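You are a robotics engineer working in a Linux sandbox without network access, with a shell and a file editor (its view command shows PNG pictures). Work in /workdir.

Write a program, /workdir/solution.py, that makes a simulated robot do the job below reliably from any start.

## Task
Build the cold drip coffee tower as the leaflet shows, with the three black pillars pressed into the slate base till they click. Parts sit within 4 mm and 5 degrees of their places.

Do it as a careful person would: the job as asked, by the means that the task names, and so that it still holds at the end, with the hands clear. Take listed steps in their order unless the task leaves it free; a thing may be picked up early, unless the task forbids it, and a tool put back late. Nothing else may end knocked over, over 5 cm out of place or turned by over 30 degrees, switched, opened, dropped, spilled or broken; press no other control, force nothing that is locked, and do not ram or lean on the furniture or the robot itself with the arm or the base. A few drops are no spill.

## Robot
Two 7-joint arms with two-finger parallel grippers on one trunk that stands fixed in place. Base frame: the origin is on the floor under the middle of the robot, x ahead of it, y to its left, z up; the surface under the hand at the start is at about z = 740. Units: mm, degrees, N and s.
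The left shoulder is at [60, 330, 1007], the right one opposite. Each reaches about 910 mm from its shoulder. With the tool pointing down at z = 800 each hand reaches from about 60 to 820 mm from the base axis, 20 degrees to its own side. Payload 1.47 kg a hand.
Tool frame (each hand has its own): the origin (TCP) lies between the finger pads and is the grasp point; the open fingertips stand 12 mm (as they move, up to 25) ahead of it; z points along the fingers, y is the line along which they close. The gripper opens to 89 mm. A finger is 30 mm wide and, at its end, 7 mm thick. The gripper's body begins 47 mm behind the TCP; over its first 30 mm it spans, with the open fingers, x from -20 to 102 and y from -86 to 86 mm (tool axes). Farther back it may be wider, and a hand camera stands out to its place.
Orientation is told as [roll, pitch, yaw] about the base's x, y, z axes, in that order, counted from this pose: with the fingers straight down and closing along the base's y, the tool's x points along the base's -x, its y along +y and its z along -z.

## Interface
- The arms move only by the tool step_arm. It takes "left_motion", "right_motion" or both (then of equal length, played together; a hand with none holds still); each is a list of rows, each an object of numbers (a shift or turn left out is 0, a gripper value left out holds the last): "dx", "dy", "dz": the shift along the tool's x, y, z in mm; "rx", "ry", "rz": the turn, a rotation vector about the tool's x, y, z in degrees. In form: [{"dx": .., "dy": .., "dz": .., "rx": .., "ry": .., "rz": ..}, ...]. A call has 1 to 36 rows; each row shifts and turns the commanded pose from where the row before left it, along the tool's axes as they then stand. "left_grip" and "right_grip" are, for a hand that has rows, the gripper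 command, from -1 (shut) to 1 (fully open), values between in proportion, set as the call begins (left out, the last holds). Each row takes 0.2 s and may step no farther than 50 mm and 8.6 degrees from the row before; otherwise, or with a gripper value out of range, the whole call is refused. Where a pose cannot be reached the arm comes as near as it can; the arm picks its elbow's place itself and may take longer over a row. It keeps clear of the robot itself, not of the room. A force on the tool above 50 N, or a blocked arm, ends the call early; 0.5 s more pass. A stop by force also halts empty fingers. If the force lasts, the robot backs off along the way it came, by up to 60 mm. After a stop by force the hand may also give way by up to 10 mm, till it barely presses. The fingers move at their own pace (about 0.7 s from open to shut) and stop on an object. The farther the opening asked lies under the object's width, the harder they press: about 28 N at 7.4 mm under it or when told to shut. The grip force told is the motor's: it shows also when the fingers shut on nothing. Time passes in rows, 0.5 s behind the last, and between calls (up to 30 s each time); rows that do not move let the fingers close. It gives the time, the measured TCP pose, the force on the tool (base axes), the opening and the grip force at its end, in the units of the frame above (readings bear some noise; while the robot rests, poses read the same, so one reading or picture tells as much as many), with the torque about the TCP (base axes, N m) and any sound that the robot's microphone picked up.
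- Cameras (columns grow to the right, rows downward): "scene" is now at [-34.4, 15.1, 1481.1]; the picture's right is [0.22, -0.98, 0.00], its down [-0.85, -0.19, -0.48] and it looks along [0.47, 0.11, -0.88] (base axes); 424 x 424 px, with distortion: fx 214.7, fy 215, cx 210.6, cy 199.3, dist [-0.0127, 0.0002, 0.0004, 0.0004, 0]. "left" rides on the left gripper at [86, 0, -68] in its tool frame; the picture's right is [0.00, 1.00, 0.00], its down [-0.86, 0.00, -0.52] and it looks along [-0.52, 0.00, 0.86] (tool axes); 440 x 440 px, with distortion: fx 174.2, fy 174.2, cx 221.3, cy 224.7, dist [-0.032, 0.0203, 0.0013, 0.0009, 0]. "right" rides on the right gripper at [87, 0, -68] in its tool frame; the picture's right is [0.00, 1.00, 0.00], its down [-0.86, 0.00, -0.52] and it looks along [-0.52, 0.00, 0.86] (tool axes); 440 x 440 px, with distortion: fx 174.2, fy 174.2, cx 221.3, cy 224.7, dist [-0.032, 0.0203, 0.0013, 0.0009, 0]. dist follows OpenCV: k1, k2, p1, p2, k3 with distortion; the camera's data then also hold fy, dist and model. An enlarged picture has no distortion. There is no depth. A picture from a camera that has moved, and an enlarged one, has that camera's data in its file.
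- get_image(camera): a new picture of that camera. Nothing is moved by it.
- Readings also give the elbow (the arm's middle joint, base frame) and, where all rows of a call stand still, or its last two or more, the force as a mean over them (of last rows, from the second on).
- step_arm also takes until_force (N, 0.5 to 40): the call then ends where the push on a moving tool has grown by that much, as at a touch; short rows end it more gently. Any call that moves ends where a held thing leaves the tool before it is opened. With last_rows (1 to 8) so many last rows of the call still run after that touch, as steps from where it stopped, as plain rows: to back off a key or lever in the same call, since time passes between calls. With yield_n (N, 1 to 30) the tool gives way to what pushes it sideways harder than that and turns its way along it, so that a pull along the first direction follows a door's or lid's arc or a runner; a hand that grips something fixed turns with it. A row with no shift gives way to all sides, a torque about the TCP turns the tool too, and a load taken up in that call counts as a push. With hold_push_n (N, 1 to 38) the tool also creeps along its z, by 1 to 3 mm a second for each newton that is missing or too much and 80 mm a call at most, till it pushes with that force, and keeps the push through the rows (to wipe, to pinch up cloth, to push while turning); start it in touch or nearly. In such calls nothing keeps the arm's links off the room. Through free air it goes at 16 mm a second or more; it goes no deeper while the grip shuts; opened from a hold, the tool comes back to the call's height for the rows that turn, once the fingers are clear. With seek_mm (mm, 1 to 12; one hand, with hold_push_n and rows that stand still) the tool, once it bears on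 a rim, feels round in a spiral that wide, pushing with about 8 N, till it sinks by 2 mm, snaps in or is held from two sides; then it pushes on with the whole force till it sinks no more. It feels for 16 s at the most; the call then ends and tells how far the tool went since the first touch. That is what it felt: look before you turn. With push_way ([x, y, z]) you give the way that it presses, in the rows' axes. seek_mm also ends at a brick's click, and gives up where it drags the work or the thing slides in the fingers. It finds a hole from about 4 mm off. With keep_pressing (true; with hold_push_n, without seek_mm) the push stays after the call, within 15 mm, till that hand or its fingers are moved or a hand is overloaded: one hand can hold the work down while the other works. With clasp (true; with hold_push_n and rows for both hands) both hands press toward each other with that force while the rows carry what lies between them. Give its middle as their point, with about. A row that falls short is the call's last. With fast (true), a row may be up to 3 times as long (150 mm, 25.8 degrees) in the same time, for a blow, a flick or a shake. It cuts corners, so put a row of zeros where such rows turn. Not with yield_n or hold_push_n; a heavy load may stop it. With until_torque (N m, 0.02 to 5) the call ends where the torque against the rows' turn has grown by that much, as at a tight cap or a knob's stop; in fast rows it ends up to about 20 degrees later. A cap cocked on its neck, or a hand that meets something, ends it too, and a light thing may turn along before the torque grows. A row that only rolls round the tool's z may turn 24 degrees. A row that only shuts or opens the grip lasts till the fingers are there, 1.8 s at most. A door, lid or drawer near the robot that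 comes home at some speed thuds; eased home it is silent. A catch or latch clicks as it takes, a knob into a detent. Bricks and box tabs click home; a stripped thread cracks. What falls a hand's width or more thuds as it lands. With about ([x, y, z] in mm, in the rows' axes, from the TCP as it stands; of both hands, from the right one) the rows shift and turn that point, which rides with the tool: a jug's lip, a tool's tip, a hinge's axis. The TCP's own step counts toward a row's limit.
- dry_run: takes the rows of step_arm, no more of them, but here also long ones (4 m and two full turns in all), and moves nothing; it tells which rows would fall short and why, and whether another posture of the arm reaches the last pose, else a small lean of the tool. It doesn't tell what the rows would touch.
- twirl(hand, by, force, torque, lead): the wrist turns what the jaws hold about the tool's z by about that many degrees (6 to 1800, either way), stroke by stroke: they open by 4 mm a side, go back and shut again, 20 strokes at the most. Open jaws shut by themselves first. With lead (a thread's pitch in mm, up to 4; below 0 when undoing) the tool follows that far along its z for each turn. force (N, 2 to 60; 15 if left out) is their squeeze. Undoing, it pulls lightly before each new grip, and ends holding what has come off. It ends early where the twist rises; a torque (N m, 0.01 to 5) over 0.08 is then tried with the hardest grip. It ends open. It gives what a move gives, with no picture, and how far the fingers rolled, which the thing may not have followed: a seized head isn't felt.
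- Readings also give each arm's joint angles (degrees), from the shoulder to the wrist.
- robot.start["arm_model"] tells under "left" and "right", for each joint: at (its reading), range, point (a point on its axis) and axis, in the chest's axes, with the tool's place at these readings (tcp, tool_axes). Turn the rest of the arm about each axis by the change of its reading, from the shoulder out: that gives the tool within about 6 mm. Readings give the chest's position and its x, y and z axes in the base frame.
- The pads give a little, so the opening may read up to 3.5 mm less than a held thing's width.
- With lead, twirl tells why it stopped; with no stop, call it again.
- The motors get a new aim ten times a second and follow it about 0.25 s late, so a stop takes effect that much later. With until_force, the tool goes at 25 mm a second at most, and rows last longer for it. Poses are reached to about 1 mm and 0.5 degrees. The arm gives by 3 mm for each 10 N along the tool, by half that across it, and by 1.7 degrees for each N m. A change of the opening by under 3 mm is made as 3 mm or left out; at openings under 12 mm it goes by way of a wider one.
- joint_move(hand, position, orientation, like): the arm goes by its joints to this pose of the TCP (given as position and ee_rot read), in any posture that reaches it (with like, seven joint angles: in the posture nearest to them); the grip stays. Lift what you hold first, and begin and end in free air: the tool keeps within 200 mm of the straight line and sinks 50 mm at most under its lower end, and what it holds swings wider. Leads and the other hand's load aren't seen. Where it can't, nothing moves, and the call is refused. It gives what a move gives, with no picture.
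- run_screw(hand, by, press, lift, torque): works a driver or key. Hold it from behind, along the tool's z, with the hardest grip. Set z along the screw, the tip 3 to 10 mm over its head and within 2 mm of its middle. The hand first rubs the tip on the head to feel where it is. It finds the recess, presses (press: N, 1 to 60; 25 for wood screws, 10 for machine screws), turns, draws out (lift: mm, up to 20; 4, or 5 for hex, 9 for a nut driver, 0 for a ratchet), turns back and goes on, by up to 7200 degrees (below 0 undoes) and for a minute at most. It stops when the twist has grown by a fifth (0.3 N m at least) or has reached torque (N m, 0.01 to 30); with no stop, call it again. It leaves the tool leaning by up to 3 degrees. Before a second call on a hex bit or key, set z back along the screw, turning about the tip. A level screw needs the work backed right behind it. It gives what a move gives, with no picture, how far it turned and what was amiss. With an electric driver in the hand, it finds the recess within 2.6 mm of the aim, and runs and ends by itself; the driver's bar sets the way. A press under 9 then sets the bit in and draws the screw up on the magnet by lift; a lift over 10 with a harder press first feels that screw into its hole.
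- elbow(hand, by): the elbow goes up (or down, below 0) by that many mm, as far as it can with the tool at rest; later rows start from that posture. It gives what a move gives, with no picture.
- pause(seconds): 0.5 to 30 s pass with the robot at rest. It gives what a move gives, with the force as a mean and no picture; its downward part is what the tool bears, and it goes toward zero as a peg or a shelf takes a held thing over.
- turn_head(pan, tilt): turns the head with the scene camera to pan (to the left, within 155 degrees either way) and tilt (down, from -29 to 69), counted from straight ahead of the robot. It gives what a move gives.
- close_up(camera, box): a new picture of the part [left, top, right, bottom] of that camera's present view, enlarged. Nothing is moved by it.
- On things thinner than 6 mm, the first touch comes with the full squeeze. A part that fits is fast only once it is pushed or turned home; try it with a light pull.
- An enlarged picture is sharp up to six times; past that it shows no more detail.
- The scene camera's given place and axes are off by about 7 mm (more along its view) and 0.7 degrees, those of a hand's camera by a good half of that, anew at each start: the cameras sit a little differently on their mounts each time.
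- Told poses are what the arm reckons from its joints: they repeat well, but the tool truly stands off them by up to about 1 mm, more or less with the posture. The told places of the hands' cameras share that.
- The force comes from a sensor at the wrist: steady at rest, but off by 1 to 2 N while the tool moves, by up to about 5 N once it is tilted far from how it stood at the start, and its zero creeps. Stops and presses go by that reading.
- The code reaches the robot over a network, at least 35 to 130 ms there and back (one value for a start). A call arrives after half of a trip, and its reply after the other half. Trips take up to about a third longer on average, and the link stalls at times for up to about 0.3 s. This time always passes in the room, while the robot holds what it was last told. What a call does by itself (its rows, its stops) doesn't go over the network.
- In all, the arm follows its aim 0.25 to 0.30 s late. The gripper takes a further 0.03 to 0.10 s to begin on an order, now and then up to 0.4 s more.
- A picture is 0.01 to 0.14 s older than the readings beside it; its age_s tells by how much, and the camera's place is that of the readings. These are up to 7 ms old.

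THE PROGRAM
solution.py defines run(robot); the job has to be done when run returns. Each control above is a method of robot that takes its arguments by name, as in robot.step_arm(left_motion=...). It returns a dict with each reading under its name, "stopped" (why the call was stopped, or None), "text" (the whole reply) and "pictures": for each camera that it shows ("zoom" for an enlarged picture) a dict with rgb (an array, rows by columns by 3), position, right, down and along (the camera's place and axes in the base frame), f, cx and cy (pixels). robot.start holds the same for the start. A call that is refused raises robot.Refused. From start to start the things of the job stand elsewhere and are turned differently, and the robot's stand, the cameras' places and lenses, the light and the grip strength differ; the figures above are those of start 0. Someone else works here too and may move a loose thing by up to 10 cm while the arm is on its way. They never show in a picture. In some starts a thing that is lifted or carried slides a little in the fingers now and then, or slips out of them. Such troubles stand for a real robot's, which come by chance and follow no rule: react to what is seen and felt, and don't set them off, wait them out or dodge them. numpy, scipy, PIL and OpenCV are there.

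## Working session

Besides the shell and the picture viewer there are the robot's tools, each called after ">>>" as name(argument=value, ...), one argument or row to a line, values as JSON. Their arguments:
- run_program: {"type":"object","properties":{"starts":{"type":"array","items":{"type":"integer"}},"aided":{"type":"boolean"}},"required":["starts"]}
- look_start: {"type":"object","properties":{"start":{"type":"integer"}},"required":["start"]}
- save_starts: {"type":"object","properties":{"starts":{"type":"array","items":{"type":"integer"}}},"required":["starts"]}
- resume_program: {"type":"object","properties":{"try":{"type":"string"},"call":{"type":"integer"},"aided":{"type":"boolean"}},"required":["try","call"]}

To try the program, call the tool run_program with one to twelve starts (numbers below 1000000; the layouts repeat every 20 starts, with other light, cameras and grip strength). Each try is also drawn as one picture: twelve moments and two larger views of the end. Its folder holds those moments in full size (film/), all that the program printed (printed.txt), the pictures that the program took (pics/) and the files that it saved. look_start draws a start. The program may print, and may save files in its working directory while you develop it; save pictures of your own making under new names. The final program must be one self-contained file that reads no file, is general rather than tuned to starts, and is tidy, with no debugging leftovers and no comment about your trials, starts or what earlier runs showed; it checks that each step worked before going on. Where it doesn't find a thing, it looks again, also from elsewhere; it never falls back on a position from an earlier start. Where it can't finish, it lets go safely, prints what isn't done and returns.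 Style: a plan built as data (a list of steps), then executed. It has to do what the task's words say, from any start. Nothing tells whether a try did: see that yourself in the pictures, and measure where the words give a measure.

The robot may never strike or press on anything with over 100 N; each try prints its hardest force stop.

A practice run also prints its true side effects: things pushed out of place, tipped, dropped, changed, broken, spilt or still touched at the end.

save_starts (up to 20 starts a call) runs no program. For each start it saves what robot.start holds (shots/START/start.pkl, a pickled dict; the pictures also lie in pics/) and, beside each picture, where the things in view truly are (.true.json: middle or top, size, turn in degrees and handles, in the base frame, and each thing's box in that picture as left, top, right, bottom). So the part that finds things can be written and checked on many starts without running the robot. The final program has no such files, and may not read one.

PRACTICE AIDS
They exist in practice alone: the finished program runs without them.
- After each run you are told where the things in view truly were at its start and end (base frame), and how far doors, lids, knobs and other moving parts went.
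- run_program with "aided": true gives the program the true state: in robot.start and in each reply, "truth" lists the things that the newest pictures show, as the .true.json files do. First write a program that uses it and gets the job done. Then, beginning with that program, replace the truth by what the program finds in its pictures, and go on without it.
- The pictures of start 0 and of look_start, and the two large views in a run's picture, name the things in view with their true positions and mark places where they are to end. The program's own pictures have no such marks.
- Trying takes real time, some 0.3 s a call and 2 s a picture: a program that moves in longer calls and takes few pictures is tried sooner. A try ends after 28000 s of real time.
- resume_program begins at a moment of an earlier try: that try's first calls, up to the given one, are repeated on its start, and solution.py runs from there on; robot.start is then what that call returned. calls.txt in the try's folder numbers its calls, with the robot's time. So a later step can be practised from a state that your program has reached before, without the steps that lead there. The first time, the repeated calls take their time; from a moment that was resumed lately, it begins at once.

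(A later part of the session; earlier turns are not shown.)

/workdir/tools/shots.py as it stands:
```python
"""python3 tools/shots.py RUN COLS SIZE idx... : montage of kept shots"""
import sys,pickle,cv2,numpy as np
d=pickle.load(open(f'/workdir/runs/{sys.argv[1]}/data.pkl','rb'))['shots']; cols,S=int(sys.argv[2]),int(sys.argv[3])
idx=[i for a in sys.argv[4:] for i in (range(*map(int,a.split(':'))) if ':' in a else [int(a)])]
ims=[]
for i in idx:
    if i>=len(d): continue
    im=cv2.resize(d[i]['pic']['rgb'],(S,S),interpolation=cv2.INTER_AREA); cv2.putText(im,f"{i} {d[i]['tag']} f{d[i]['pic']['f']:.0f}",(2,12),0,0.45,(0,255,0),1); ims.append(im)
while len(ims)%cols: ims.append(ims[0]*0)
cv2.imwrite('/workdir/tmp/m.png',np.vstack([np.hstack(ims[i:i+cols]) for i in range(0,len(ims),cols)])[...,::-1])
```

>>> run_program(
  starts=[1040,1043,1045,1048,1050,1051,1052,1054,1055,1057,1058,1059],
  aided=true,
)

```text
start 1040: the program ran to its end; ended at 918 s after 404 calls; force stops 0; side effects: none; picture: runs/019_start1040/film.png
truly, at the start (base frame, mm): slate base middle [494.0, 193.0, 755.0], turned 179.0 degrees; brass pillar middle [411.0, -10.0, 797.0], turned -90.0 degrees; brass pillar middle [521.0, -10.0, 797.0], turned -90.0 degrees; brass pillar middle [631.0, -10.0, 797.0], turned -90.0 degrees; walnut deck middle [439.0, 465.0, 765.0], turned -90.0 degrees; walnut deck middle [603.0, 465.0, 765.0], turned -90.0 degrees; glass beaker middle [657.0, -69.0, 782.0], turned -94.0 degrees; grounds cup middle [533.0, -189.0, 797.0], turned -90.0 degrees; drip screen middle [495.0, -115.0, 761.0], turned 71.0 degrees; water tank middle [400.0, -211.0, 796.0], turned 150.0 degrees; tank lid middle [400.0, -74.0, 763.0], turned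 -11.0 degrees; black pillar middle [411.0, 330.0, 815.0], turned -90.0 degrees; black pillar middle [521.0, 330.0, 815.0], turned -90.0 degrees; black pillar middle [631.0, 330.0, 815.0], turned -90.0 degrees; bamboo peg board middle [521.0, -105.0, 763.0], turned -90.0 degrees; bamboo rack board middle [521.0, 425.0, 751.0], turned -90.0 degrees
truly, at the end (base frame, mm): slate base middle [494.0, 193.0, 755.0], turned 179.0 degrees; brass pillar middle [494.0, 144.0, 919.0], turned 69.0 degrees; brass pillar middle [556.0, 221.0, 919.0], turned 154.0 degrees; brass pillar middle [433.0, 223.0, 919.0], turned -80.0 degrees; walnut deck middle [494.0, 184.0, 864.0], turned 179.0 degrees; walnut deck middle [495.0, 184.0, 959.0], turned 179.0 degrees; glass beaker middle [495.0, 201.0, 798.0], turned -4.0 degrees; grounds cup middle [494.0, 200.0, 881.0], turned -170.0 degrees; water tank middle [496.0, 199.0, 978.0], turned -68.0 degrees; tank lid middle [495.0, 199.0, 1035.0], turned 109.0 degrees; black pillar middle [494.0, 144.0, 817.0], turned -161.0 degrees; black pillar middle [433.0, 223.0, 817.0], turned -2.0 degrees; black pillar middle [556.0, 222.0, 817.0], turned -63.0 degrees; bamboo peg board middle [521.0, -105.0, 763.0], turned -90.0 degrees; bamboo rack board middle [521.0, 425.0, 751.0], turned -90.0 degrees
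calls 404 clock 918.1 cpu 296 pics 91 failures ['left arm did not get through (it fell sh', 'brass pillar has slid in the fingers']

start 1043: the program ran to its end; ended at 987 s after 419 calls; force stops 0; side effects: none; picture: runs/019_start1043/film.png
truly, at the start (base frame, mm): slate base middle [600.0, 50.0, 755.0], turned 74.0 degrees; brass pillar middle [491.0, -107.0, 797.0], turned -90.0 degrees; brass pillar middle [601.0, -107.0, 797.0], turned -90.0 degrees; brass pillar middle [711.0, -106.0, 797.0], turned -90.0 degrees; walnut deck middle [496.0, 354.0, 765.0], turned -85.0 degrees; walnut deck middle [660.0, 368.0, 765.0], turned -85.0 degrees; glass beaker middle [716.0, -169.0, 782.0], turned 100.0 degrees; grounds cup middle [614.0, -285.0, 797.0], turned -90.0 degrees; drip screen middle [610.0, -205.0, 761.0], turned -112.0 degrees; water tank middle [710.0, -285.0, 800.0], turned -90.0 degrees; tank lid middle [459.0, -213.0, 763.0], turned -108.0 degrees; black pillar middle [481.0, 217.0, 815.0], turned -85.0 degrees; black pillar middle [590.0, 227.0, 815.0], turned -85.0 degrees; black pillar middle [700.0, 236.0, 815.0], turned -85.0 degrees; bamboo peg board middle [601.0, -202.0, 763.0], turned -90.0 degrees; bamboo rack board middle [582.0, 321.0, 751.0], turned -85.0 degrees
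truly, at the end (base frame, mm): slate base middle [600.0, 50.0, 755.0], turned 74.0 degrees; brass pillar middle [646.0, 101.0, 919.0], turned 171.0 degrees; brass pillar middle [612.0, -18.0, 919.0], turned 110.0 degrees; brass pillar middle [554.0, 62.0, 919.0], turned -121.0 degrees; walnut deck middle [593.0, 51.0, 959.0], turned -105.0 degrees; walnut deck middle [593.0, 51.0, 864.0], turned 75.0 degrees; glass beaker middle [606.0, 48.0, 798.0], turned 99.0 degrees; grounds cup middle [608.0, 48.0, 881.0], turned -26.0 degrees; drip screen middle [607.0, 48.0, 910.0], turned 30.0 degrees; water tank middle [607.0, 47.0, 978.0], turned 9.0 degrees; tank lid middle [607.0, 47.0, 1035.0], turned 160.0 degrees; black pillar middle [554.0, 63.0, 817.0], turned 55.0 degrees; black pillar middle [646.0, 101.0, 817.0], turned 109.0 degrees; black pillar middle [612.0, -18.0, 817.0], turned 128.0 degrees; bamboo peg board middle [601.0, -201.0, 763.0], turned -90.0 degrees; bamboo rack board middle [582.0, 321.0, 751.0], turned -85.0 degrees
calls 419 clock 987.0 cpu 309 pics 102 failures ['left arm did not get through (it fell sh', 'walnut deck has slipped', 'and can bring the walnut deck to its pla']

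start 1045: the program ran to its end; ended at 844 s after 363 calls; force stops 0; side effects: none; picture: runs/019_start1045/film.png
truly, at the start (base frame, mm): slate base middle [510.0, 172.0, 755.0], turned 30.0 degrees; brass pillar middle [411.0, -10.0, 797.0], turned -90.0 degrees; brass pillar middle [521.0, -10.0, 797.0], turned -90.0 degrees; brass pillar middle [631.0, -10.0, 797.0], turned -90.0 degrees; walnut deck middle [439.0, 465.0, 765.0], turned -90.0 degrees; walnut deck middle [603.0, 465.0, 765.0], turned -90.0 degrees; glass beaker middle [603.0, -113.0, 782.0], turned -179.0 degrees; grounds cup middle [533.0, -189.0, 797.0], turned -90.0 degrees; drip screen middle [397.0, -203.0, 761.0], turned -114.0 degrees; water tank middle [629.0, -189.0, 800.0], turned -90.0 degrees; tank lid middle [515.0, -102.0, 763.0], turned -109.0 degrees; black pillar middle [411.0, 330.0, 815.0], turned -90.0 degrees; black pillar middle [521.0, 330.0, 815.0], turned -90.0 degrees; black pillar middle [631.0, 330.0, 815.0], turned -90.0 degrees; bamboo peg board middle [521.0, -105.0, 763.0], turned -90.0 degrees; bamboo rack board middle [521.0, 425.0, 751.0], turned -90.0 degrees
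truly, at the end (base frame, mm): slate base middle [510.0, 172.0, 755.0], turned 30.0 degrees; brass pillar middle [579.0, 178.0, 919.0], turned 11.0 degrees; brass pillar middle [472.0, 115.0, 919.0], turned -130.0 degrees; brass pillar middle [485.0, 215.0, 919.0], turned 73.0 degrees; walnut deck middle [505.0, 179.0, 864.0], turned 30.0 degrees; walnut deck middle [506.0, 180.0, 959.0], turned 31.0 degrees; glass beaker middle [513.0, 166.0, 798.0], turned -29.0 degrees; grounds cup middle [513.0, 166.0, 881.0], turned 50.0 degrees; drip screen middle [513.0, 167.0, 910.0], turned 46.0 degrees; water tank middle [514.0, 167.0, 978.0], turned 80.0 degrees; tank lid middle [514.0, 167.0, 1035.0], turned 31.0 degrees; black pillar middle [485.0, 214.0, 817.0], turned 150.0 degrees; black pillar middle [578.0, 178.0, 817.0], turned -168.0 degrees; black pillar middle [471.0, 115.0, 817.0], turned 74.0 degrees; bamboo peg board middle [521.0, -105.0, 763.0], turned -90.0 degrees; bamboo rack board middle [521.0, 425.0, 751.0], turned -90.0 degrees
calls 363 clock 843.6 cpu 282 pics 87 failures ['left arm did not get through (it fell sh']

start 1048: the program ran to its end; ended at 862 s after 376 calls; force stops 0; side effects: none; picture: runs/019_start1048/film.png
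truly, at the start (base frame, mm): slate base middle [465.0, 111.0, 755.0], turned -29.0 degrees; brass pillar middle [435.0, -61.0, 797.0], turned -90.0 degrees; brass pillar middle [545.0, -62.0, 797.0], turned -90.0 degrees; brass pillar middle [655.0, -63.0, 797.0], turned -90.0 degrees; walnut deck middle [434.0, 410.0, 765.0], turned -89.0 degrees; walnut deck middle [598.0, 413.0, 765.0], turned -89.0 degrees; glass beaker middle [618.0, -134.0, 782.0], turned -84.0 degrees; grounds cup middle [555.0, -241.0, 797.0], turned -90.0 degrees; drip screen middle [510.0, -151.0, 761.0], turned 118.0 degrees; water tank middle [651.0, -242.0, 800.0], turned -90.0 degrees; tank lid middle [387.0, -170.0, 763.0], turned 73.0 degrees; black pillar middle [408.0, 275.0, 815.0], turned -89.0 degrees; black pillar middle [518.0, 276.0, 815.0], turned -89.0 degrees; black pillar middle [628.0, 278.0, 815.0], turned -89.0 degrees; bamboo peg board middle [544.0, -157.0, 763.0], turned -90.0 degrees; bamboo rack board middle [517.0, 371.0, 751.0], turned -89.0 degrees
truly, at the end (base frame, mm): slate base middle [465.0, 111.0, 755.0], turned -29.0 degrees; brass pillar middle [489.0, 154.0, 919.0], turned 169.0 degrees; brass pillar middle [505.0, 56.0, 919.0], turned 60.0 degrees; brass pillar middle [396.0, 115.0, 919.0], turned 130.0 degrees; walnut deck middle [469.0, 119.0, 959.0], turned -29.0 degrees; walnut deck middle [469.0, 118.0, 864.0], turned -29.0 degrees; glass beaker middle [460.0, 104.0, 798.0], turned -164.0 degrees; grounds cup middle [462.0, 106.0, 881.0], turned 170.0 degrees; drip screen middle [462.0, 107.0, 910.0], turned -165.0 degrees; water tank middle [460.0, 105.0, 978.0], turned -10.0 degrees; tank lid middle [461.0, 105.0, 1035.0], turned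 -147.0 degrees; black pillar middle [488.0, 154.0, 817.0], turned 0.0 degrees; black pillar middle [396.0, 115.0, 817.0], turned -161.0 degrees; black pillar middle [505.0, 56.0, 817.0], turned 159.0 degrees; bamboo peg board middle [544.0, -157.0, 763.0], turned -90.0 degrees; bamboo rack board middle [517.0, 371.0, 751.0], turned -89.0 degrees
calls 376 clock 861.7 cpu 276 pics 90 failures []

start 1050: the program ran to its end; ended at 935 s after 392 calls; force stops 0; side effects: none; picture: runs/019_start1050/film.png
truly, at the start (base frame, mm): slate base middle [578.0, 111.0, 755.0], turned 24.0 degrees; brass pillar middle [509.0, -59.0, 797.0], turned -88.0 degrees; brass pillar middle [619.0, -56.0, 797.0], turned -88.0 degrees; brass pillar middle [729.0, -53.0, 797.0], turned -88.0 degrees; walnut deck middle [540.0, 408.0, 765.0], turned -87.0 degrees; walnut deck middle [703.0, 416.0, 765.0], turned -87.0 degrees; glass beaker middle [714.0, -146.0, 782.0], turned -107.0 degrees; grounds cup middle [636.0, -235.0, 797.0], turned -88.0 degrees; drip screen middle [489.0, -122.0, 761.0], turned -38.0 degrees; water tank middle [732.0, -232.0, 800.0], turned -88.0 degrees; tank lid middle [484.0, -209.0, 763.0], turned 50.0 degrees; black pillar middle [518.0, 271.0, 815.0], turned -87.0 degrees; black pillar middle [628.0, 277.0, 815.0], turned -87.0 degrees; black pillar middle [738.0, 282.0, 815.0], turned -87.0 degrees; bamboo peg board middle [622.0, -151.0, 763.0], turned -88.0 degrees; bamboo rack board middle [623.0, 372.0, 751.0], turned -87.0 degrees
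truly, at the end (base frame, mm): slate base middle [578.0, 111.0, 755.0], turned 24.0 degrees; brass pillar middle [648.0, 111.0, 919.0], turned 140.0 degrees; brass pillar middle [534.0, 59.0, 919.0], turned 76.0 degrees; brass pillar middle [558.0, 156.0, 919.0], turned -50.0 degrees; walnut deck middle [576.0, 119.0, 864.0], turned 24.0 degrees; walnut deck middle [576.0, 119.0, 959.0], turned 25.0 degrees; glass beaker middle [582.0, 106.0, 798.0], turned -12.0 degrees; grounds cup middle [582.0, 105.0, 881.0], turned 20.0 degrees; drip screen middle [583.0, 104.0, 910.0], turned -133.0 degrees; water tank middle [583.0, 105.0, 978.0], turned -126.0 degrees; tank lid middle [582.0, 105.0, 1035.0], turned -32.0 degrees; black pillar middle [648.0, 110.0, 817.0], turned 2.0 degrees; black pillar middle [534.0, 59.0, 817.0], turned 67.0 degrees; black pillar middle [558.0, 156.0, 817.0], turned -149.0 degrees; bamboo peg board middle [622.0, -151.0, 763.0], turned -88.0 degrees; bamboo rack board middle [623.0, 372.0, 751.0], turned -87.0 degrees
calls 392 clock 934.5 cpu 331 pics 98 failures ['walnut deck has slipped', 'water tank has slipped']

start 1051: the program ran to its end; ended at 916 s after 360 calls; force stops 0; side effects: none; picture: runs/019_start1051/film.png
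truly, at the start (base frame, mm): slate base middle [525.0, 106.0, 755.0], turned 9.0 degrees; brass pillar middle [411.0, -60.0, 797.0], turned -90.0 degrees; brass pillar middle [521.0, -60.0, 797.0], turned -90.0 degrees; brass pillar middle [631.0, -60.0, 797.0], turned -90.0 degrees; walnut deck middle [439.0, 415.0, 765.0], turned -90.0 degrees; walnut deck middle [603.0, 415.0, 765.0], turned -90.0 degrees; glass beaker middle [621.0, -140.0, 782.0], turned -90.0 degrees; grounds cup middle [533.0, -239.0, 797.0], turned -90.0 degrees; drip screen middle [543.0, -119.0, 761.0], turned 6.0 degrees; water tank middle [629.0, -239.0, 800.0], turned -90.0 degrees; tank lid middle [374.0, -244.0, 763.0], turned 125.0 degrees; black pillar middle [411.0, 280.0, 815.0], turned -90.0 degrees; black pillar middle [521.0, 280.0, 815.0], turned -90.0 degrees; black pillar middle [631.0, 280.0, 815.0], turned -90.0 degrees; bamboo rack board middle [521.0, 375.0, 751.0], turned -90.0 degrees; bamboo peg board middle [521.0, -155.0, 763.0], turned -90.0 degrees
truly, at the end (base frame, mm): slate base middle [525.0, 106.0, 755.0], turned 9.0 degrees; brass pillar middle [518.0, 155.0, 919.0], turned -153.0 degrees; brass pillar middle [592.0, 87.0, 919.0], turned 10.0 degrees; brass pillar middle [469.0, 67.0, 919.0], turned -61.0 degrees; walnut deck middle [524.0, 113.0, 864.0], turned 10.0 degrees; walnut deck middle [524.0, 114.0, 959.0], turned 9.0 degrees; glass beaker middle [526.0, 98.0, 798.0], turned 95.0 degrees; grounds cup middle [527.0, 99.0, 881.0], turned -125.0 degrees; drip screen middle [527.0, 99.0, 910.0], turned 76.0 degrees; water tank middle [528.0, 98.0, 978.0], turned -180.0 degrees; tank lid middle [528.0, 98.0, 1035.0], turned -85.0 degrees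; black pillar middle [517.0, 154.0, 817.0], turned 159.0 degrees; black pillar middle [469.0, 67.0, 817.0], turned 160.0 degrees; black pillar middle [591.0, 87.0, 817.0], turned -99.0 degrees; bamboo peg board middle [521.0, -155.0, 763.0], turned -90.0 degrees; bamboo rack board middle [521.0, 375.0, 751.0], turned -90.0 degrees
calls 360 clock 916.1 cpu 337 pics 90 failures ['brass pillar has slipped']

start 1052: the program ran to its end; ended at 864 s after 367 calls; force stops 0; side effects: none; picture: runs/019_start1052/film.png
truly, at the start (base frame, mm): slate base middle [502.0, 106.0, 755.0], turned 62.0 degrees; brass pillar middle [411.0, -60.0, 797.0], turned -90.0 degrees; brass pillar middle [521.0, -60.0, 797.0], turned -90.0 degrees; brass pillar middle [631.0, -60.0, 797.0], turned -90.0 degrees; walnut deck middle [448.0, 423.0, 765.0], turned -90.0 degrees; walnut deck middle [612.0, 425.0, 765.0], turned -90.0 degrees; glass beaker middle [621.0, -140.0, 782.0], turned -90.0 degrees; grounds cup middle [533.0, -239.0, 797.0], turned -90.0 degrees; drip screen middle [514.0, -129.0, 761.0], turned 74.0 degrees; water tank middle [629.0, -239.0, 800.0], turned -90.0 degrees; tank lid middle [382.0, -146.0, 763.0], turned -169.0 degrees; black pillar middle [420.0, 288.0, 815.0], turned -90.0 degrees; black pillar middle [530.0, 289.0, 815.0], turned -90.0 degrees; black pillar middle [640.0, 290.0, 815.0], turned -90.0 degrees; bamboo peg board middle [521.0, -155.0, 763.0], turned -90.0 degrees; bamboo rack board middle [530.0, 384.0, 751.0], turned -90.0 degrees
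truly, at the end (base frame, mm): slate base middle [502.0, 106.0, 755.0], turned 62.0 degrees; brass pillar middle [460.0, 129.0, 919.0], turned 141.0 degrees; brass pillar middle [557.0, 147.0, 919.0], turned 165.0 degrees; brass pillar middle [499.0, 37.0, 919.0], turned -79.0 degrees; walnut deck middle [496.0, 109.0, 864.0], turned 62.0 degrees; walnut deck middle [495.0, 110.0, 959.0], turned 62.0 degrees; glass beaker middle [509.0, 101.0, 798.0], turned -110.0 degrees; grounds cup middle [509.0, 102.0, 881.0], turned 29.0 degrees; drip screen middle [509.0, 103.0, 910.0], turned -145.0 degrees; water tank middle [508.0, 103.0, 978.0], turned 180.0 degrees; tank lid middle [508.0, 104.0, 1035.0], turned -39.0 degrees; black pillar middle [459.0, 128.0, 817.0], turned -138.0 degrees; black pillar middle [499.0, 37.0, 817.0], turned 43.0 degrees; black pillar middle [557.0, 147.0, 817.0], turned 1.0 degrees; bamboo peg board middle [521.0, -155.0, 763.0], turned -90.0 degrees; bamboo rack board middle [530.0, 384.0, 751.0], turned -90.0 degrees
calls 367 clock 863.9 cpu 278 pics 88 failures []

start 1054: the program ran to its end; ended at 813 s after 339 calls; force stops 0; side effects: none; picture: runs/019_start1054/film.png
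truly, at the start (base frame, mm): slate base middle [435.0, 55.0, 755.0], turned 122.0 degrees; brass pillar middle [411.0, -110.0, 797.0], turned -90.0 degrees; brass pillar middle [521.0, -110.0, 797.0], turned -90.0 degrees; brass pillar middle [631.0, -110.0, 797.0], turned -90.0 degrees; walnut deck middle [435.0, 352.0, 765.0], turned -86.0 degrees; walnut deck middle [598.0, 365.0, 765.0], turned -86.0 degrees; glass beaker middle [670.0, -186.0, 782.0], turned 177.0 degrees; grounds cup middle [533.0, -289.0, 797.0], turned -90.0 degrees; drip screen middle [543.0, -217.0, 761.0], turned 107.0 degrees; water tank middle [629.0, -289.0, 800.0], turned -90.0 degrees; tank lid middle [378.0, -309.0, 763.0], turned 82.0 degrees; black pillar middle [417.0, 216.0, 815.0], turned -86.0 degrees; black pillar middle [527.0, 224.0, 815.0], turned -86.0 degrees; black pillar middle [637.0, 233.0, 815.0], turned -86.0 degrees; bamboo peg board middle [521.0, -205.0, 763.0], turned -90.0 degrees; bamboo rack board middle [520.0, 319.0, 751.0], turned -86.0 degrees
truly, at the end (base frame, mm): slate base middle [435.0, 55.0, 755.0], turned 122.0 degrees; brass pillar middle [395.0, 28.0, 919.0], turned -90.0 degrees; brass pillar middle [494.0, 19.0, 919.0], turned 170.0 degrees; brass pillar middle [427.0, 124.0, 919.0], turned 90.0 degrees; walnut deck middle [429.0, 51.0, 959.0], turned 122.0 degrees; walnut deck middle [429.0, 51.0, 864.0], turned 123.0 degrees; glass beaker middle [441.0, 60.0, 798.0], turned 107.0 degrees; grounds cup middle [443.0, 60.0, 881.0], turned -1.0 degrees; drip screen middle [443.0, 61.0, 910.0], turned -113.0 degrees; water tank middle [443.0, 59.0, 978.0], turned 120.0 degrees; tank lid middle [443.0, 60.0, 1035.0], turned 3.0 degrees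; black pillar middle [394.0, 29.0, 817.0], turned -90.0 degrees; black pillar middle [427.0, 123.0, 817.0], turned 40.0 degrees; black pillar middle [494.0, 18.0, 817.0], turned -92.0 degrees; bamboo rack board middle [520.0, 319.0, 751.0], turned -86.0 degrees; bamboo peg board middle [521.0, -205.0, 763.0], turned -90.0 degrees
calls 339 clock 813.0 cpu 272 pics 84 failures []

start 1055: the program ran to its end; ended at 879 s after 365 calls; force stops 0; side effects: none; picture: runs/019_start1055/film.png
truly, at the start (base frame, mm): slate base middle [609.0, 140.0, 755.0], turned 170.0 degrees; brass pillar middle [461.0, -10.0, 797.0], turned -90.0 degrees; brass pillar middle [571.0, -10.0, 797.0], turned -90.0 degrees; brass pillar middle [681.0, -10.0, 797.0], turned -90.0 degrees; walnut deck middle [489.0, 465.0, 765.0], turned -90.0 degrees; walnut deck middle [653.0, 465.0, 765.0], turned -90.0 degrees; glass beaker middle [698.0, -100.0, 782.0], turned 88.0 degrees; grounds cup middle [583.0, -189.0, 797.0], turned -90.0 degrees; drip screen middle [571.0, -111.0, 761.0], turned 116.0 degrees; water tank middle [679.0, -189.0, 800.0], turned -90.0 degrees; tank lid middle [494.0, -209.0, 763.0], turned 22.0 degrees; black pillar middle [461.0, 330.0, 815.0], turned -90.0 degrees; black pillar middle [571.0, 330.0, 815.0], turned -90.0 degrees; black pillar middle [681.0, 330.0, 815.0], turned -90.0 degrees; bamboo peg board middle [571.0, -105.0, 763.0], turned -90.0 degrees; bamboo rack board middle [571.0, 425.0, 751.0], turned -90.0 degrees
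truly, at the end (base frame, mm): slate base middle [609.0, 140.0, 755.0], turned 170.0 degrees; brass pillar middle [675.0, 159.0, 919.0], turned 1.0 degrees; brass pillar middle [553.0, 179.0, 919.0], turned 121.0 degrees; brass pillar middle [601.0, 93.0, 919.0], turned -61.0 degrees; walnut deck middle [607.0, 132.0, 864.0], turned 170.0 degrees; walnut deck middle [608.0, 132.0, 959.0], turned 170.0 degrees; glass beaker middle [611.0, 148.0, 798.0], turned 78.0 degrees; grounds cup middle [611.0, 148.0, 881.0], turned 20.0 degrees; drip screen middle [611.0, 147.0, 910.0], turned 56.0 degrees; water tank middle [611.0, 148.0, 978.0], turned 30.0 degrees; tank lid middle [611.0, 148.0, 1035.0], turned 133.0 degrees; black pillar middle [600.0, 92.0, 817.0], turned 122.0 degrees; black pillar middle [675.0, 159.0, 817.0], turned 137.0 degrees; black pillar middle [553.0, 180.0, 817.0], turned 98.0 degrees; bamboo rack board middle [571.0, 425.0, 751.0], turned -90.0 degrees; bamboo peg board middle [571.0, -105.0, 763.0], turned -90.0 degrees
calls 365 clock 878.5 cpu 285 pics 88 failures []

start 1057: the program ran to its end; ended at 847 s after 373 calls; force stops 0; side effects: none; picture: runs/019_start1057/film.png
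truly, at the start (base frame, mm): slate base middle [435.0, 53.0, 755.0], turned 85.0 degrees; brass pillar middle [419.0, -112.0, 797.0], turned -87.0 degrees; brass pillar middle [529.0, -107.0, 797.0], turned -87.0 degrees; brass pillar middle [639.0, -102.0, 797.0], turned -87.0 degrees; walnut deck middle [431.0, 358.0, 765.0], turned -87.0 degrees; walnut deck middle [594.0, 367.0, 765.0], turned -87.0 degrees; glass beaker middle [656.0, -201.0, 782.0], turned -77.0 degrees; grounds cup middle [549.0, -286.0, 797.0], turned -87.0 degrees; drip screen middle [507.0, -209.0, 761.0], turned -138.0 degrees; water tank middle [645.0, -281.0, 800.0], turned -87.0 degrees; tank lid middle [389.0, -218.0, 763.0], turned 138.0 degrees; black pillar middle [410.0, 221.0, 815.0], turned -87.0 degrees; black pillar middle [520.0, 228.0, 815.0], turned -87.0 degrees; black pillar middle [630.0, 234.0, 815.0], turned -87.0 degrees; bamboo peg board middle [533.0, -202.0, 763.0], turned -87.0 degrees; bamboo rack board middle [515.0, 322.0, 751.0], turned -87.0 degrees
truly, at the end (base frame, mm): slate base middle [435.0, 53.0, 755.0], turned 85.0 degrees; brass pillar middle [387.0, 58.0, 919.0], turned 120.0 degrees; brass pillar middle [461.0, -10.0, 919.0], turned -100.0 degrees; brass pillar middle [471.0, 113.0, 919.0], turned 19.0 degrees; walnut deck middle [427.0, 54.0, 959.0], turned 85.0 degrees; walnut deck middle [428.0, 55.0, 864.0], turned 85.0 degrees; glass beaker middle [443.0, 53.0, 798.0], turned -110.0 degrees; grounds cup middle [444.0, 54.0, 881.0], turned -31.0 degrees; drip screen middle [444.0, 55.0, 910.0], turned 138.0 degrees; water tank middle [442.0, 52.0, 978.0], turned 130.0 degrees; tank lid middle [443.0, 53.0, 1035.0], turned 39.0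 degrees; black pillar middle [387.0, 57.0, 817.0], turned 132.0 degrees; black pillar middle [470.0, 113.0, 817.0], turned -79.0 degrees; black pillar middle [460.0, -11.0, 817.0], turned 121.0 degrees; bamboo peg board middle [533.0, -202.0, 763.0], turned -87.0 degrees; bamboo rack board middle [515.0, 322.0, 751.0], turned -87.0 degrees
calls 373 clock 847.3 cpu 275 pics 90 failures []

start 1058: the program ran to its end; ended at 831 s after 352 calls; force stops 0; side effects: none; picture: runs/019_start1058/film.png
truly, at the start (base frame, mm): slate base middle [556.0, 198.0, 755.0], turned 7.0 degrees; brass pillar middle [411.0, -10.0, 797.0], turned -90.0 degrees; brass pillar middle [521.0, -10.0, 797.0], turned -90.0 degrees; brass pillar middle [631.0, -10.0, 797.0], turned -90.0 degrees; walnut deck middle [439.0, 465.0, 765.0], turned -90.0 degrees; walnut deck middle [603.0, 465.0, 765.0], turned -90.0 degrees; glass beaker middle [558.0, -111.0, 782.0], turned 168.0 degrees; grounds cup middle [533.0, -189.0, 797.0], turned -90.0 degrees; drip screen middle [382.0, -109.0, 761.0], turned -92.0 degrees; water tank middle [629.0, -189.0, 800.0], turned -90.0 degrees; tank lid middle [420.0, -212.0, 763.0], turned 12.0 degrees; black pillar middle [411.0, 330.0, 815.0], turned -90.0 degrees; black pillar middle [521.0, 330.0, 815.0], turned -90.0 degrees; black pillar middle [631.0, 330.0, 815.0], turned -90.0 degrees; bamboo rack board middle [521.0, 425.0, 751.0], turned -90.0 degrees; bamboo peg board middle [521.0, -105.0, 763.0], turned -90.0 degrees
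truly, at the end (base frame, mm): slate base middle [556.0, 198.0, 755.0], turned 7.0 degrees; brass pillar middle [550.0, 248.0, 919.0], turned -160.0 degrees; brass pillar middle [621.0, 177.0, 919.0], turned 129.0 degrees; brass pillar middle [498.0, 162.0, 919.0], turned -41.0 degrees; walnut deck middle [555.0, 207.0, 864.0], turned 7.0 degrees; walnut deck middle [554.0, 207.0, 959.0], turned 7.0 degrees; glass beaker middle [557.0, 192.0, 798.0], turned -43.0 degrees; grounds cup middle [557.0, 192.0, 881.0], turned 19.0 degrees; water tank middle [556.0, 192.0, 978.0], turned -171.0 degrees; tank lid middle [557.0, 192.0, 1035.0], turned 141.0 degrees; black pillar middle [550.0, 247.0, 817.0], turned 22.0 degrees; black pillar middle [498.0, 162.0, 817.0], turned -110.0 degrees; black pillar middle [621.0, 177.0, 817.0], turned 30.0 degrees; bamboo peg board middle [521.0, -105.0, 763.0], turned -90.0 degrees; bamboo rack board middle [521.0, 425.0, 751.0], turned -90.0 degrees
calls 352 clock 831.3 cpu 279 pics 86 failures []

start 1059: the program ran to its end; ended at 888 s after 380 calls; force stops 0; side effects: none; picture: runs/019_start1059/film.png
truly, at the start (base frame, mm): slate base middle [562.0, 58.0, 755.0], turned -87.0 degrees; brass pillar middle [461.0, -110.0, 797.0], turned -90.0 degrees; brass pillar middle [571.0, -110.0, 797.0], turned -90.0 degrees; brass pillar middle [681.0, -110.0, 797.0], turned -90.0 degrees; walnut deck middle [489.0, 365.0, 765.0], turned -90.0 degrees; walnut deck middle [653.0, 365.0, 765.0], turned -90.0 degrees; glass beaker middle [727.0, -181.0, 782.0], turned 5.0 degrees; grounds cup middle [583.0, -289.0, 797.0], turned -90.0 degrees; drip screen middle [584.0, -205.0, 761.0], turned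 -166.0 degrees; water tank middle [679.0, -289.0, 800.0], turned -90.0 degrees; tank lid middle [430.0, -249.0, 763.0], turned 87.0 degrees; black pillar middle [461.0, 230.0, 815.0], turned -90.0 degrees; black pillar middle [571.0, 230.0, 815.0], turned -90.0 degrees; black pillar middle [681.0, 230.0, 815.0], turned -90.0 degrees; bamboo peg board middle [571.0, -205.0, 763.0], turned -90.0 degrees; bamboo rack board middle [571.0, 325.0, 751.0], turned -90.0 degrees
truly, at the end (base frame, mm): slate base middle [562.0, 58.0, 755.0], turned -87.0 degrees; brass pillar middle [612.0, 61.0, 919.0], turned 121.0 degrees; brass pillar middle [536.0, -5.0, 919.0], turned 161.0 degrees; brass pillar middle [530.0, 120.0, 919.0], turned 11.0 degrees; walnut deck middle [570.0, 59.0, 864.0], turned -87.0 degrees; walnut deck middle [571.0, 59.0, 959.0], turned -87.0 degrees; glass beaker middle [555.0, 58.0, 798.0], turned -150.0 degrees; grounds cup middle [555.0, 59.0, 881.0], turned 45.0 degrees; drip screen middle [555.0, 60.0, 910.0], turned -44.0 degrees; water tank middle [556.0, 59.0, 978.0], turned -77.0 degrees; tank lid middle [556.0, 59.0, 1035.0], turned -2.0 degrees; black pillar middle [529.0, 119.0, 817.0], turned 134.0 degrees; black pillar middle [535.0, -5.0, 817.0], turned 91.0 degrees; black pillar middle [611.0, 61.0, 817.0], turned -169.0 degrees; bamboo rack board middle [571.0, 325.0, 751.0], turned -90.0 degrees; bamboo peg board middle [571.0, -205.0, 763.0], turned -90.0 degrees
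calls 380 clock 887.8 cpu 278 pics 90 failures []
```

```bash
cd /workdir
for s in 1040 1043 1045; do echo == $s; grep -n -B4 'fell short' runs/019_start$s/log.txt | cut -c1-260; done; for s in 1040 1058; do grep -A12 'CARRY_OUT drip' runs/019_start$s/log.txt | head -0; grep -v '^  #' runs/019_start$s/log.txt | sed -n '/CARRY_OUT drip/,/CARRY_OUT first brass/p' | cut -c1-150; done
```

```text
== 1040
152-    see[24] black pillar share 0.59 n174 col 0.63 moved [-1.  -0.4  0.3] tilt 1.5 err [-1.9 -2.5  0.2] ttilt 3 1s
153-    misplaced 6.2
154-  #96 266.1 l n2  [550.7, 223.2, 923.8] [0.4, 0.5, -170.1] F [-0.2, 0.2, 0.2] M [-0.02, -0.04, 0.01] op 42.4 J [-2, 8, 15, 115, -2, 57, 24] 
155-  #97 270.0 l n17 {'until_force': 6} [549.1, 224.6, 848.6] [0.4, 0.4, -170.1] F [-0.1, 0.1, 0.2] M [0.01, -0.02, 0.01] op 42.4 J [-2, 15, 14, 120, -5, 45, 25] 
156:FAILURE in close_on the left arm did not get through (it fell short)
== 1043
286-    see[43] black pillar share 0.63 n161 col 0.47 moved [0.2 0.4 0.1] tilt 0.2 err [-0.7  0.6 -0.6] ttilt 0 1s
287-    see[43] black pillar share 0.63 n175 col 0.61 moved [ 0.6 -0.3  0. ] tilt 0.5 err [-0.5  1.2 -0.9] ttilt 1 1s
288-  #194 471.2 l n1 {'left_grip': 0.48} [551.2, 79.6, 1004.2] [-0.8, 14.6, 152.5] F [-0.4, -0.9, -1.0] M [0.11, -0.11, 0.03] op 66.4 J [19, 4, 8, 111, -2, 51, 1] 
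289-  #195 474.7 l n14  [689.9, 376.6, 838.4] [-0.3, -0.4, 95.2] F [-1.0, -0.3, -1.1] M [0.05, -0.14, 0.0] op 66.4 J [-6, 39, 3, 84, -3, 57, -87] 
290:FAILURE in fetch the left arm did not get through (it fell short)
== 1045
468-    misplaced 1.3
469-CARRY_OUT water tank 
470-    chose right lean 22 at [ 629. -190.  800.] tilt 0
471-  #312 745.0 l n25  [380.3, 553.1, 1083.9] [-0.4, 5.4, -144.9] F [-0.4, -0.6, 0.3] M [0.08, -0.06, 0.0] op 65.9 J [-90, -32, 42, 120, 22, 80, -20] 
472:FAILURE in fetch the left arm did not get through (it fell short)
CARRY_OUT drip screen 
    chose right lean 12 at [ 495. -115.  761.] tilt 0
    see[52] drip screen share 0.65 n120 col 0.46 moved [ 0.2 -0.3 -0.1] tilt 0.0 err [-0.3 -0.3 -0.1] ttilt 0 0s
    load[53] drip screen moved [-0.5  0.6 -0.1] tilt 0.5 err [-0.7  0.2 -0.4] ttilt 0
    see[54] grounds cup share 0.59 n218 col 0.67 moved [0.2 0.2 0.2] tilt 0.3 err [-0.4 -0.4 -0.2] ttilt 0 1s
    load[55] drip screen moved [-0.9 -0.5 -0.2] tilt 0.2 err [-0.6 -1.3 -0.4] ttilt 1
LOWER right  
    see[56] drip screen share 0.62 n109 col 0.37 moved [-0.2 -0.2 -0. ] tilt 0.2 err [-0.2 -0.9  0.2] ttilt 0 0s
    misplaced 1.3
CARRY_OUT first brass pillar 
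CARRY_OUT drip screen 
    chose right lean 22 at [ 382. -109.  762.] tilt 4
    see[50] drip screen share 0.61 n120 col 0.81 moved [ 0.7  0.4 -0.2] tilt 0.3 err [0.6 0.2 0.9] ttilt 0 0s
    load[51] drip screen moved [ 0.5  0.9 -0.1] tilt 0.4 err [ 1.2 -0.   0. ] ttilt 0
    see[52] grounds cup share 0.62 n228 col 0.70 moved [-0.7  0.6  0.2] tilt 0.8 err [ 0.5  0.  -0.9] ttilt 0 1s
    load[53] drip screen moved [-0.5  0.3 -0.2] tilt 0.1 err [-0.   0.1  0.3] ttilt 1
LOWER right  
    see[54] drip screen share 0.58 n119 col 0.62 moved [ 0.6  0.2 -0.1] tilt 0.6 err [ 0.  -1.1 -0.3] ttilt 0 0s
    misplaced 0.3
CARRY_OUT first brass pillar 
```

```bash
cd /workdir && grep -v '^  #' runs/019_start1043/log.txt | sed -n '/CARRY_OUT lower deck/,/CARRY_OUT grounds/p;/CARRY_OUT upper deck/,/CARRY_OUT water/p' | cut -c1-170; grep -B3 -A3 'deck has slipped' runs/019_start1043/log.txt | cut -c1-300
```

```text
CARRY_OUT lower deck 
    chose left lean 0 at [644. 368. 765.] tilt 0
    see[43] black pillar share 0.68 n161 col 0.47 moved [ 0.4 -0.1  0. ] tilt 0.1 err [-0.9  0.6 -1.6] ttilt 0 1s
    see[43] black pillar share 0.63 n161 col 0.47 moved [0.2 0.4 0.1] tilt 0.2 err [-0.7  0.6 -0.6] ttilt 0 1s
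    see[43] black pillar share 0.63 n175 col 0.61 moved [ 0.6 -0.3  0. ] tilt 0.5 err [-0.5  1.2 -0.9] ttilt 1 1s
FAILURE in fetch the left arm did not get through (it fell short)
BACK_OFF 
CARRY_OUT lower deck 
    chose left lean 0 at [644. 368. 765.] tilt 0
    see[44] black pillar share 0.67 n161 col 0.41 moved [0.  0.4 0. ] tilt 0.2 err [-0.9  1.1 -1.5] ttilt 0 1s
    see[44] black pillar share 0.64 n160 col 0.44 moved [0.  0.6 0. ] tilt 0.2 err [-0.7  1.2 -0.5] ttilt 0 1s
    see[44] black pillar share 0.60 n175 col 0.59 moved [0.  0.6 0. ] tilt 0.4 err [-0.5  1.7 -0.9] ttilt 1 1s
    see[45] walnut deck share 0.76 n171 col 0.73 moved [ 0.1 -0.9  0.6] tilt 0.1 err [-0.5  1.   0.6] ttilt 0 0s
    load[46] walnut deck moved [-0.2  0.1  0.5] tilt 0.2 err [0.2 0.2 0.8] ttilt 0
    see[47] black pillar share 0.00 n0 col 0.21 moved [0. 0. 0.] tilt 0.2 err [-0.9  1.1 -1.5] ttilt 0 1s
    see[47] black pillar share 0.72 n161 col 0.58 moved [ 0.  -0.3  0.1] tilt 0.2 err [-0.7  0.9 -0.4] ttilt 0 1s
    see[47] black pillar share 0.15 n11 col 0.22 moved [-0.1 -1.1  0. ] tilt 0.5 err [-0.5  0.6 -0.8] ttilt 1 1s
    load[48] walnut deck moved [-0.5  2.1  0.3] tilt 0.5 err [-1.3  0.6  0.1] ttilt 1
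LOWER left  
    see[49] walnut deck share 0.76 n152 col 0.76 moved [-0.3  0.2 -0.4] tilt 0.3 err [-0.6  1.2  0.8] ttilt 0 0s
    misplaced 1.6
CARRY_OUT grounds cup 
CARRY_OUT upper deck 
    chose left lean 0 at [480. 353. 765.] tilt 0
    see[75] brass pillar share 0.65 n156 col 0.42 moved [-0.4 -0.2  0. ] tilt 0.3 err [-0.6  0.8 -0.7] ttilt 0 0s
    see[75] brass pillar share 0.52 n158 col 0.45 moved [-0.4  0.3 -0. ] tilt 0.3 err [-0.6  0.9 -0.4] ttilt 0 0s
    see[75] brass pillar share 0.70 n157 col 0.41 moved [-0.7  0.5 -0. ] tilt 0.4 err [-0.5  1.1  0. ] ttilt 0 0s
    see[76] walnut deck share 0.77 n170 col 0.77 moved [ 0.1 -0.5 -0.2] tilt 0.2 err [-0.4  0.3 -0.2] ttilt 0 0s
    load[77] walnut deck moved [-0.6  0.1 -0.3] tilt 0.0 err [-1.   0.6 -0.4] ttilt 0
HEARD 331 ['heard: thud']
FAILURE in put the walnut deck has slipped
BACK_OFF 
LOOK_FOR walnut deck 
    see[79] walnut deck share 0.70 n421 col 0.81 at [750.9 214.8 759.2] tilt 11.3 err [-0.4  1.7 -1.7] ttilt 168 3s
    see[79] walnut deck share 0.69 n421 col 0.80 at [751.  214.9 758.6] tilt 11.2 err [-0.4  1.8 -2.4] ttilt 168 2s
    see[79] walnut deck share 0.13 n270 col 0.17 at [621.  124.1 863.7] tilt 3.4 err [12.5 71.9  0.6] ttilt 0 1s
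    see[81] walnut deck share 0.80 n379 col 0.84 at [750.6 214.1 760.4] tilt 11.4 err [-0.8  0.9 -0.6] ttilt 168 1s
    see[81] walnut deck share 0.46 n371 col 0.81 at [750.5 214.6 749.4] tilt 4.3 err [ -0.8   1.5 -10.8] ttilt 168 1s
    see[81] walnut deck share 0.14 n92 col 0.01 at [631.9 116.2 854.5] tilt 2.6 err [23.5 64.5 -9.6] ttilt 0 1s
CARRY_OUT upper deck 
FAILURE in fetch no hand can bring the walnut deck to its place
BACK_OFF 
LOOK_FOR walnut deck 
    see[83] walnut deck share 0.74 n422 col 0.86 at [750.6 214.5 760. ] tilt 11.3 err [-0.7  1.3 -1. ] ttilt 168 2s
    see[83] walnut deck share 0.74 n422 col 0.86 at [750.5 214.4 759.6] tilt 11.1 err [-0.8  1.3 -1.5] ttilt 168 2s
    see[83] walnut deck share 0.74 n422 col 0.86 at [750.6 214.5 759.9] tilt 11.3 err [-0.7  1.3 -1.1] ttilt 168 1s
    see[85] walnut deck share 0.78 n362 col 0.81 at [750.6 214.2 760.8] tilt 11.6 err [-0.7  1.1 -0.2] ttilt 168 1s
    see[85] walnut deck share 0.54 n362 col 0.80 at [749.8 214.7 759.1] tilt 9.6 err [-1.4  1.6 -2. ] ttilt 168 1s
    see[85] walnut deck share 0.78 n362 col 0.82 at [750.6 214.2 760.8] tilt 11.6 err [-0.7  1.1 -0.3] ttilt 168 1s
CARRY_OUT upper deck 
    chose left lean 42 at [751. 214. 761.] tilt 12
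    see[86] brass pillar share 0.64 n156 col 0.42 moved [-0.4 -0.4  0. ] tilt 0.3 err [-0.9  1.4 -0.7] ttilt 0 0s
    see[86] brass pillar share 0.53 n158 col 0.44 moved [-1.5 -0.1 -0. ] tilt 0.2 err [-1.1  1.8 -0.5] ttilt 0 0s
    see[86] brass pillar share 0.70 n158 col 0.44 moved [-0.7 -2.2 -0. ] tilt 0.5 err [-1.2  0.9  0. ] ttilt 0 0s
    see[87] walnut deck share 0.76 n142 col 0.59 moved [ 0.2 -0.2  0.3] tilt 11.7 err [-0.5  0.9  0.1] ttilt 168 0s
    load[88] walnut deck moved [-0.4  1.4 -0.7] tilt 11.6 err [-0.8  1.   0.1] ttilt 168
    see[89] brass pillar share 0.00 n0 col 0.15 moved [0. 0. 0.] tilt 0.3 err [-0.9  1.4 -0.7] ttilt 0 0s
    see[89] brass pillar share 0.48 n96 col 0.42 moved [-0.   0.4  0. ] tilt 0.3 err [-1.1  2.2 -0.5] ttilt 0 0s
    see[89] brass pillar share 0.00 n0 col 0.07 moved [0. 0. 0.] tilt 0.5 err [-1.2  0.9  0. ] ttilt 0 0s
    load[90] walnut deck moved [0.8 0.9 0.2] tilt 0.1 err [-1.   1.4  0.8] ttilt 180
LOWER left  
    see[91] walnut deck share 0.70 n133 col 0.66 moved [-0.1  0.1 -0.2] tilt 0.1 err [-1.   0.8  0.8] ttilt 180 0s
    misplaced 1.2
CARRY_OUT water tank 
    load[77] walnut deck moved [-0.6  0.1 -0.3] tilt 0.0 err [-1.   0.6 -0.4] ttilt 0
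  #331 799.7 l n27  [573.4, 129.3, 1025.0] [0.0, 0.1, 89.5] F [-1.5, -0.8, 0.1] M [0.13, -0.21, -0.02] op 0.0 J [-6, 17, 32, 89, -9, 77, -63] heard: thud stopped in row 25 (left hand): the held thing left the tool
HEARD 331 ['heard: thud']
FAILURE in put the walnut deck has slipped
BACK_OFF 
  #332 801.2 r n0 {'seconds': 1} [461.4, -330.7, 1080.9] [-0.1, 4.8, 179.9] F [0.0, -0.5, -0.6] M [0.08, -0.01, 0.0] op 41.6 J [13, -19, -11, 118, -4, 76, 3] 
  #333 802.6 l n1 {'left_grip': 0.48} [573.4, 129.3, 1024.8] [0.1, 0.1, 89.5] F [-1.0, -0.7, -0.5] M [0.13, -0.14, -0.02] op 66.0 J [-6, 17, 32, 89, -9, 77, -63] 
```

```bash
cd /workdir && python3 tools/shots.py 019_start1043 3 440 76 81 85 87 91 49
```

```text
(no output)
```

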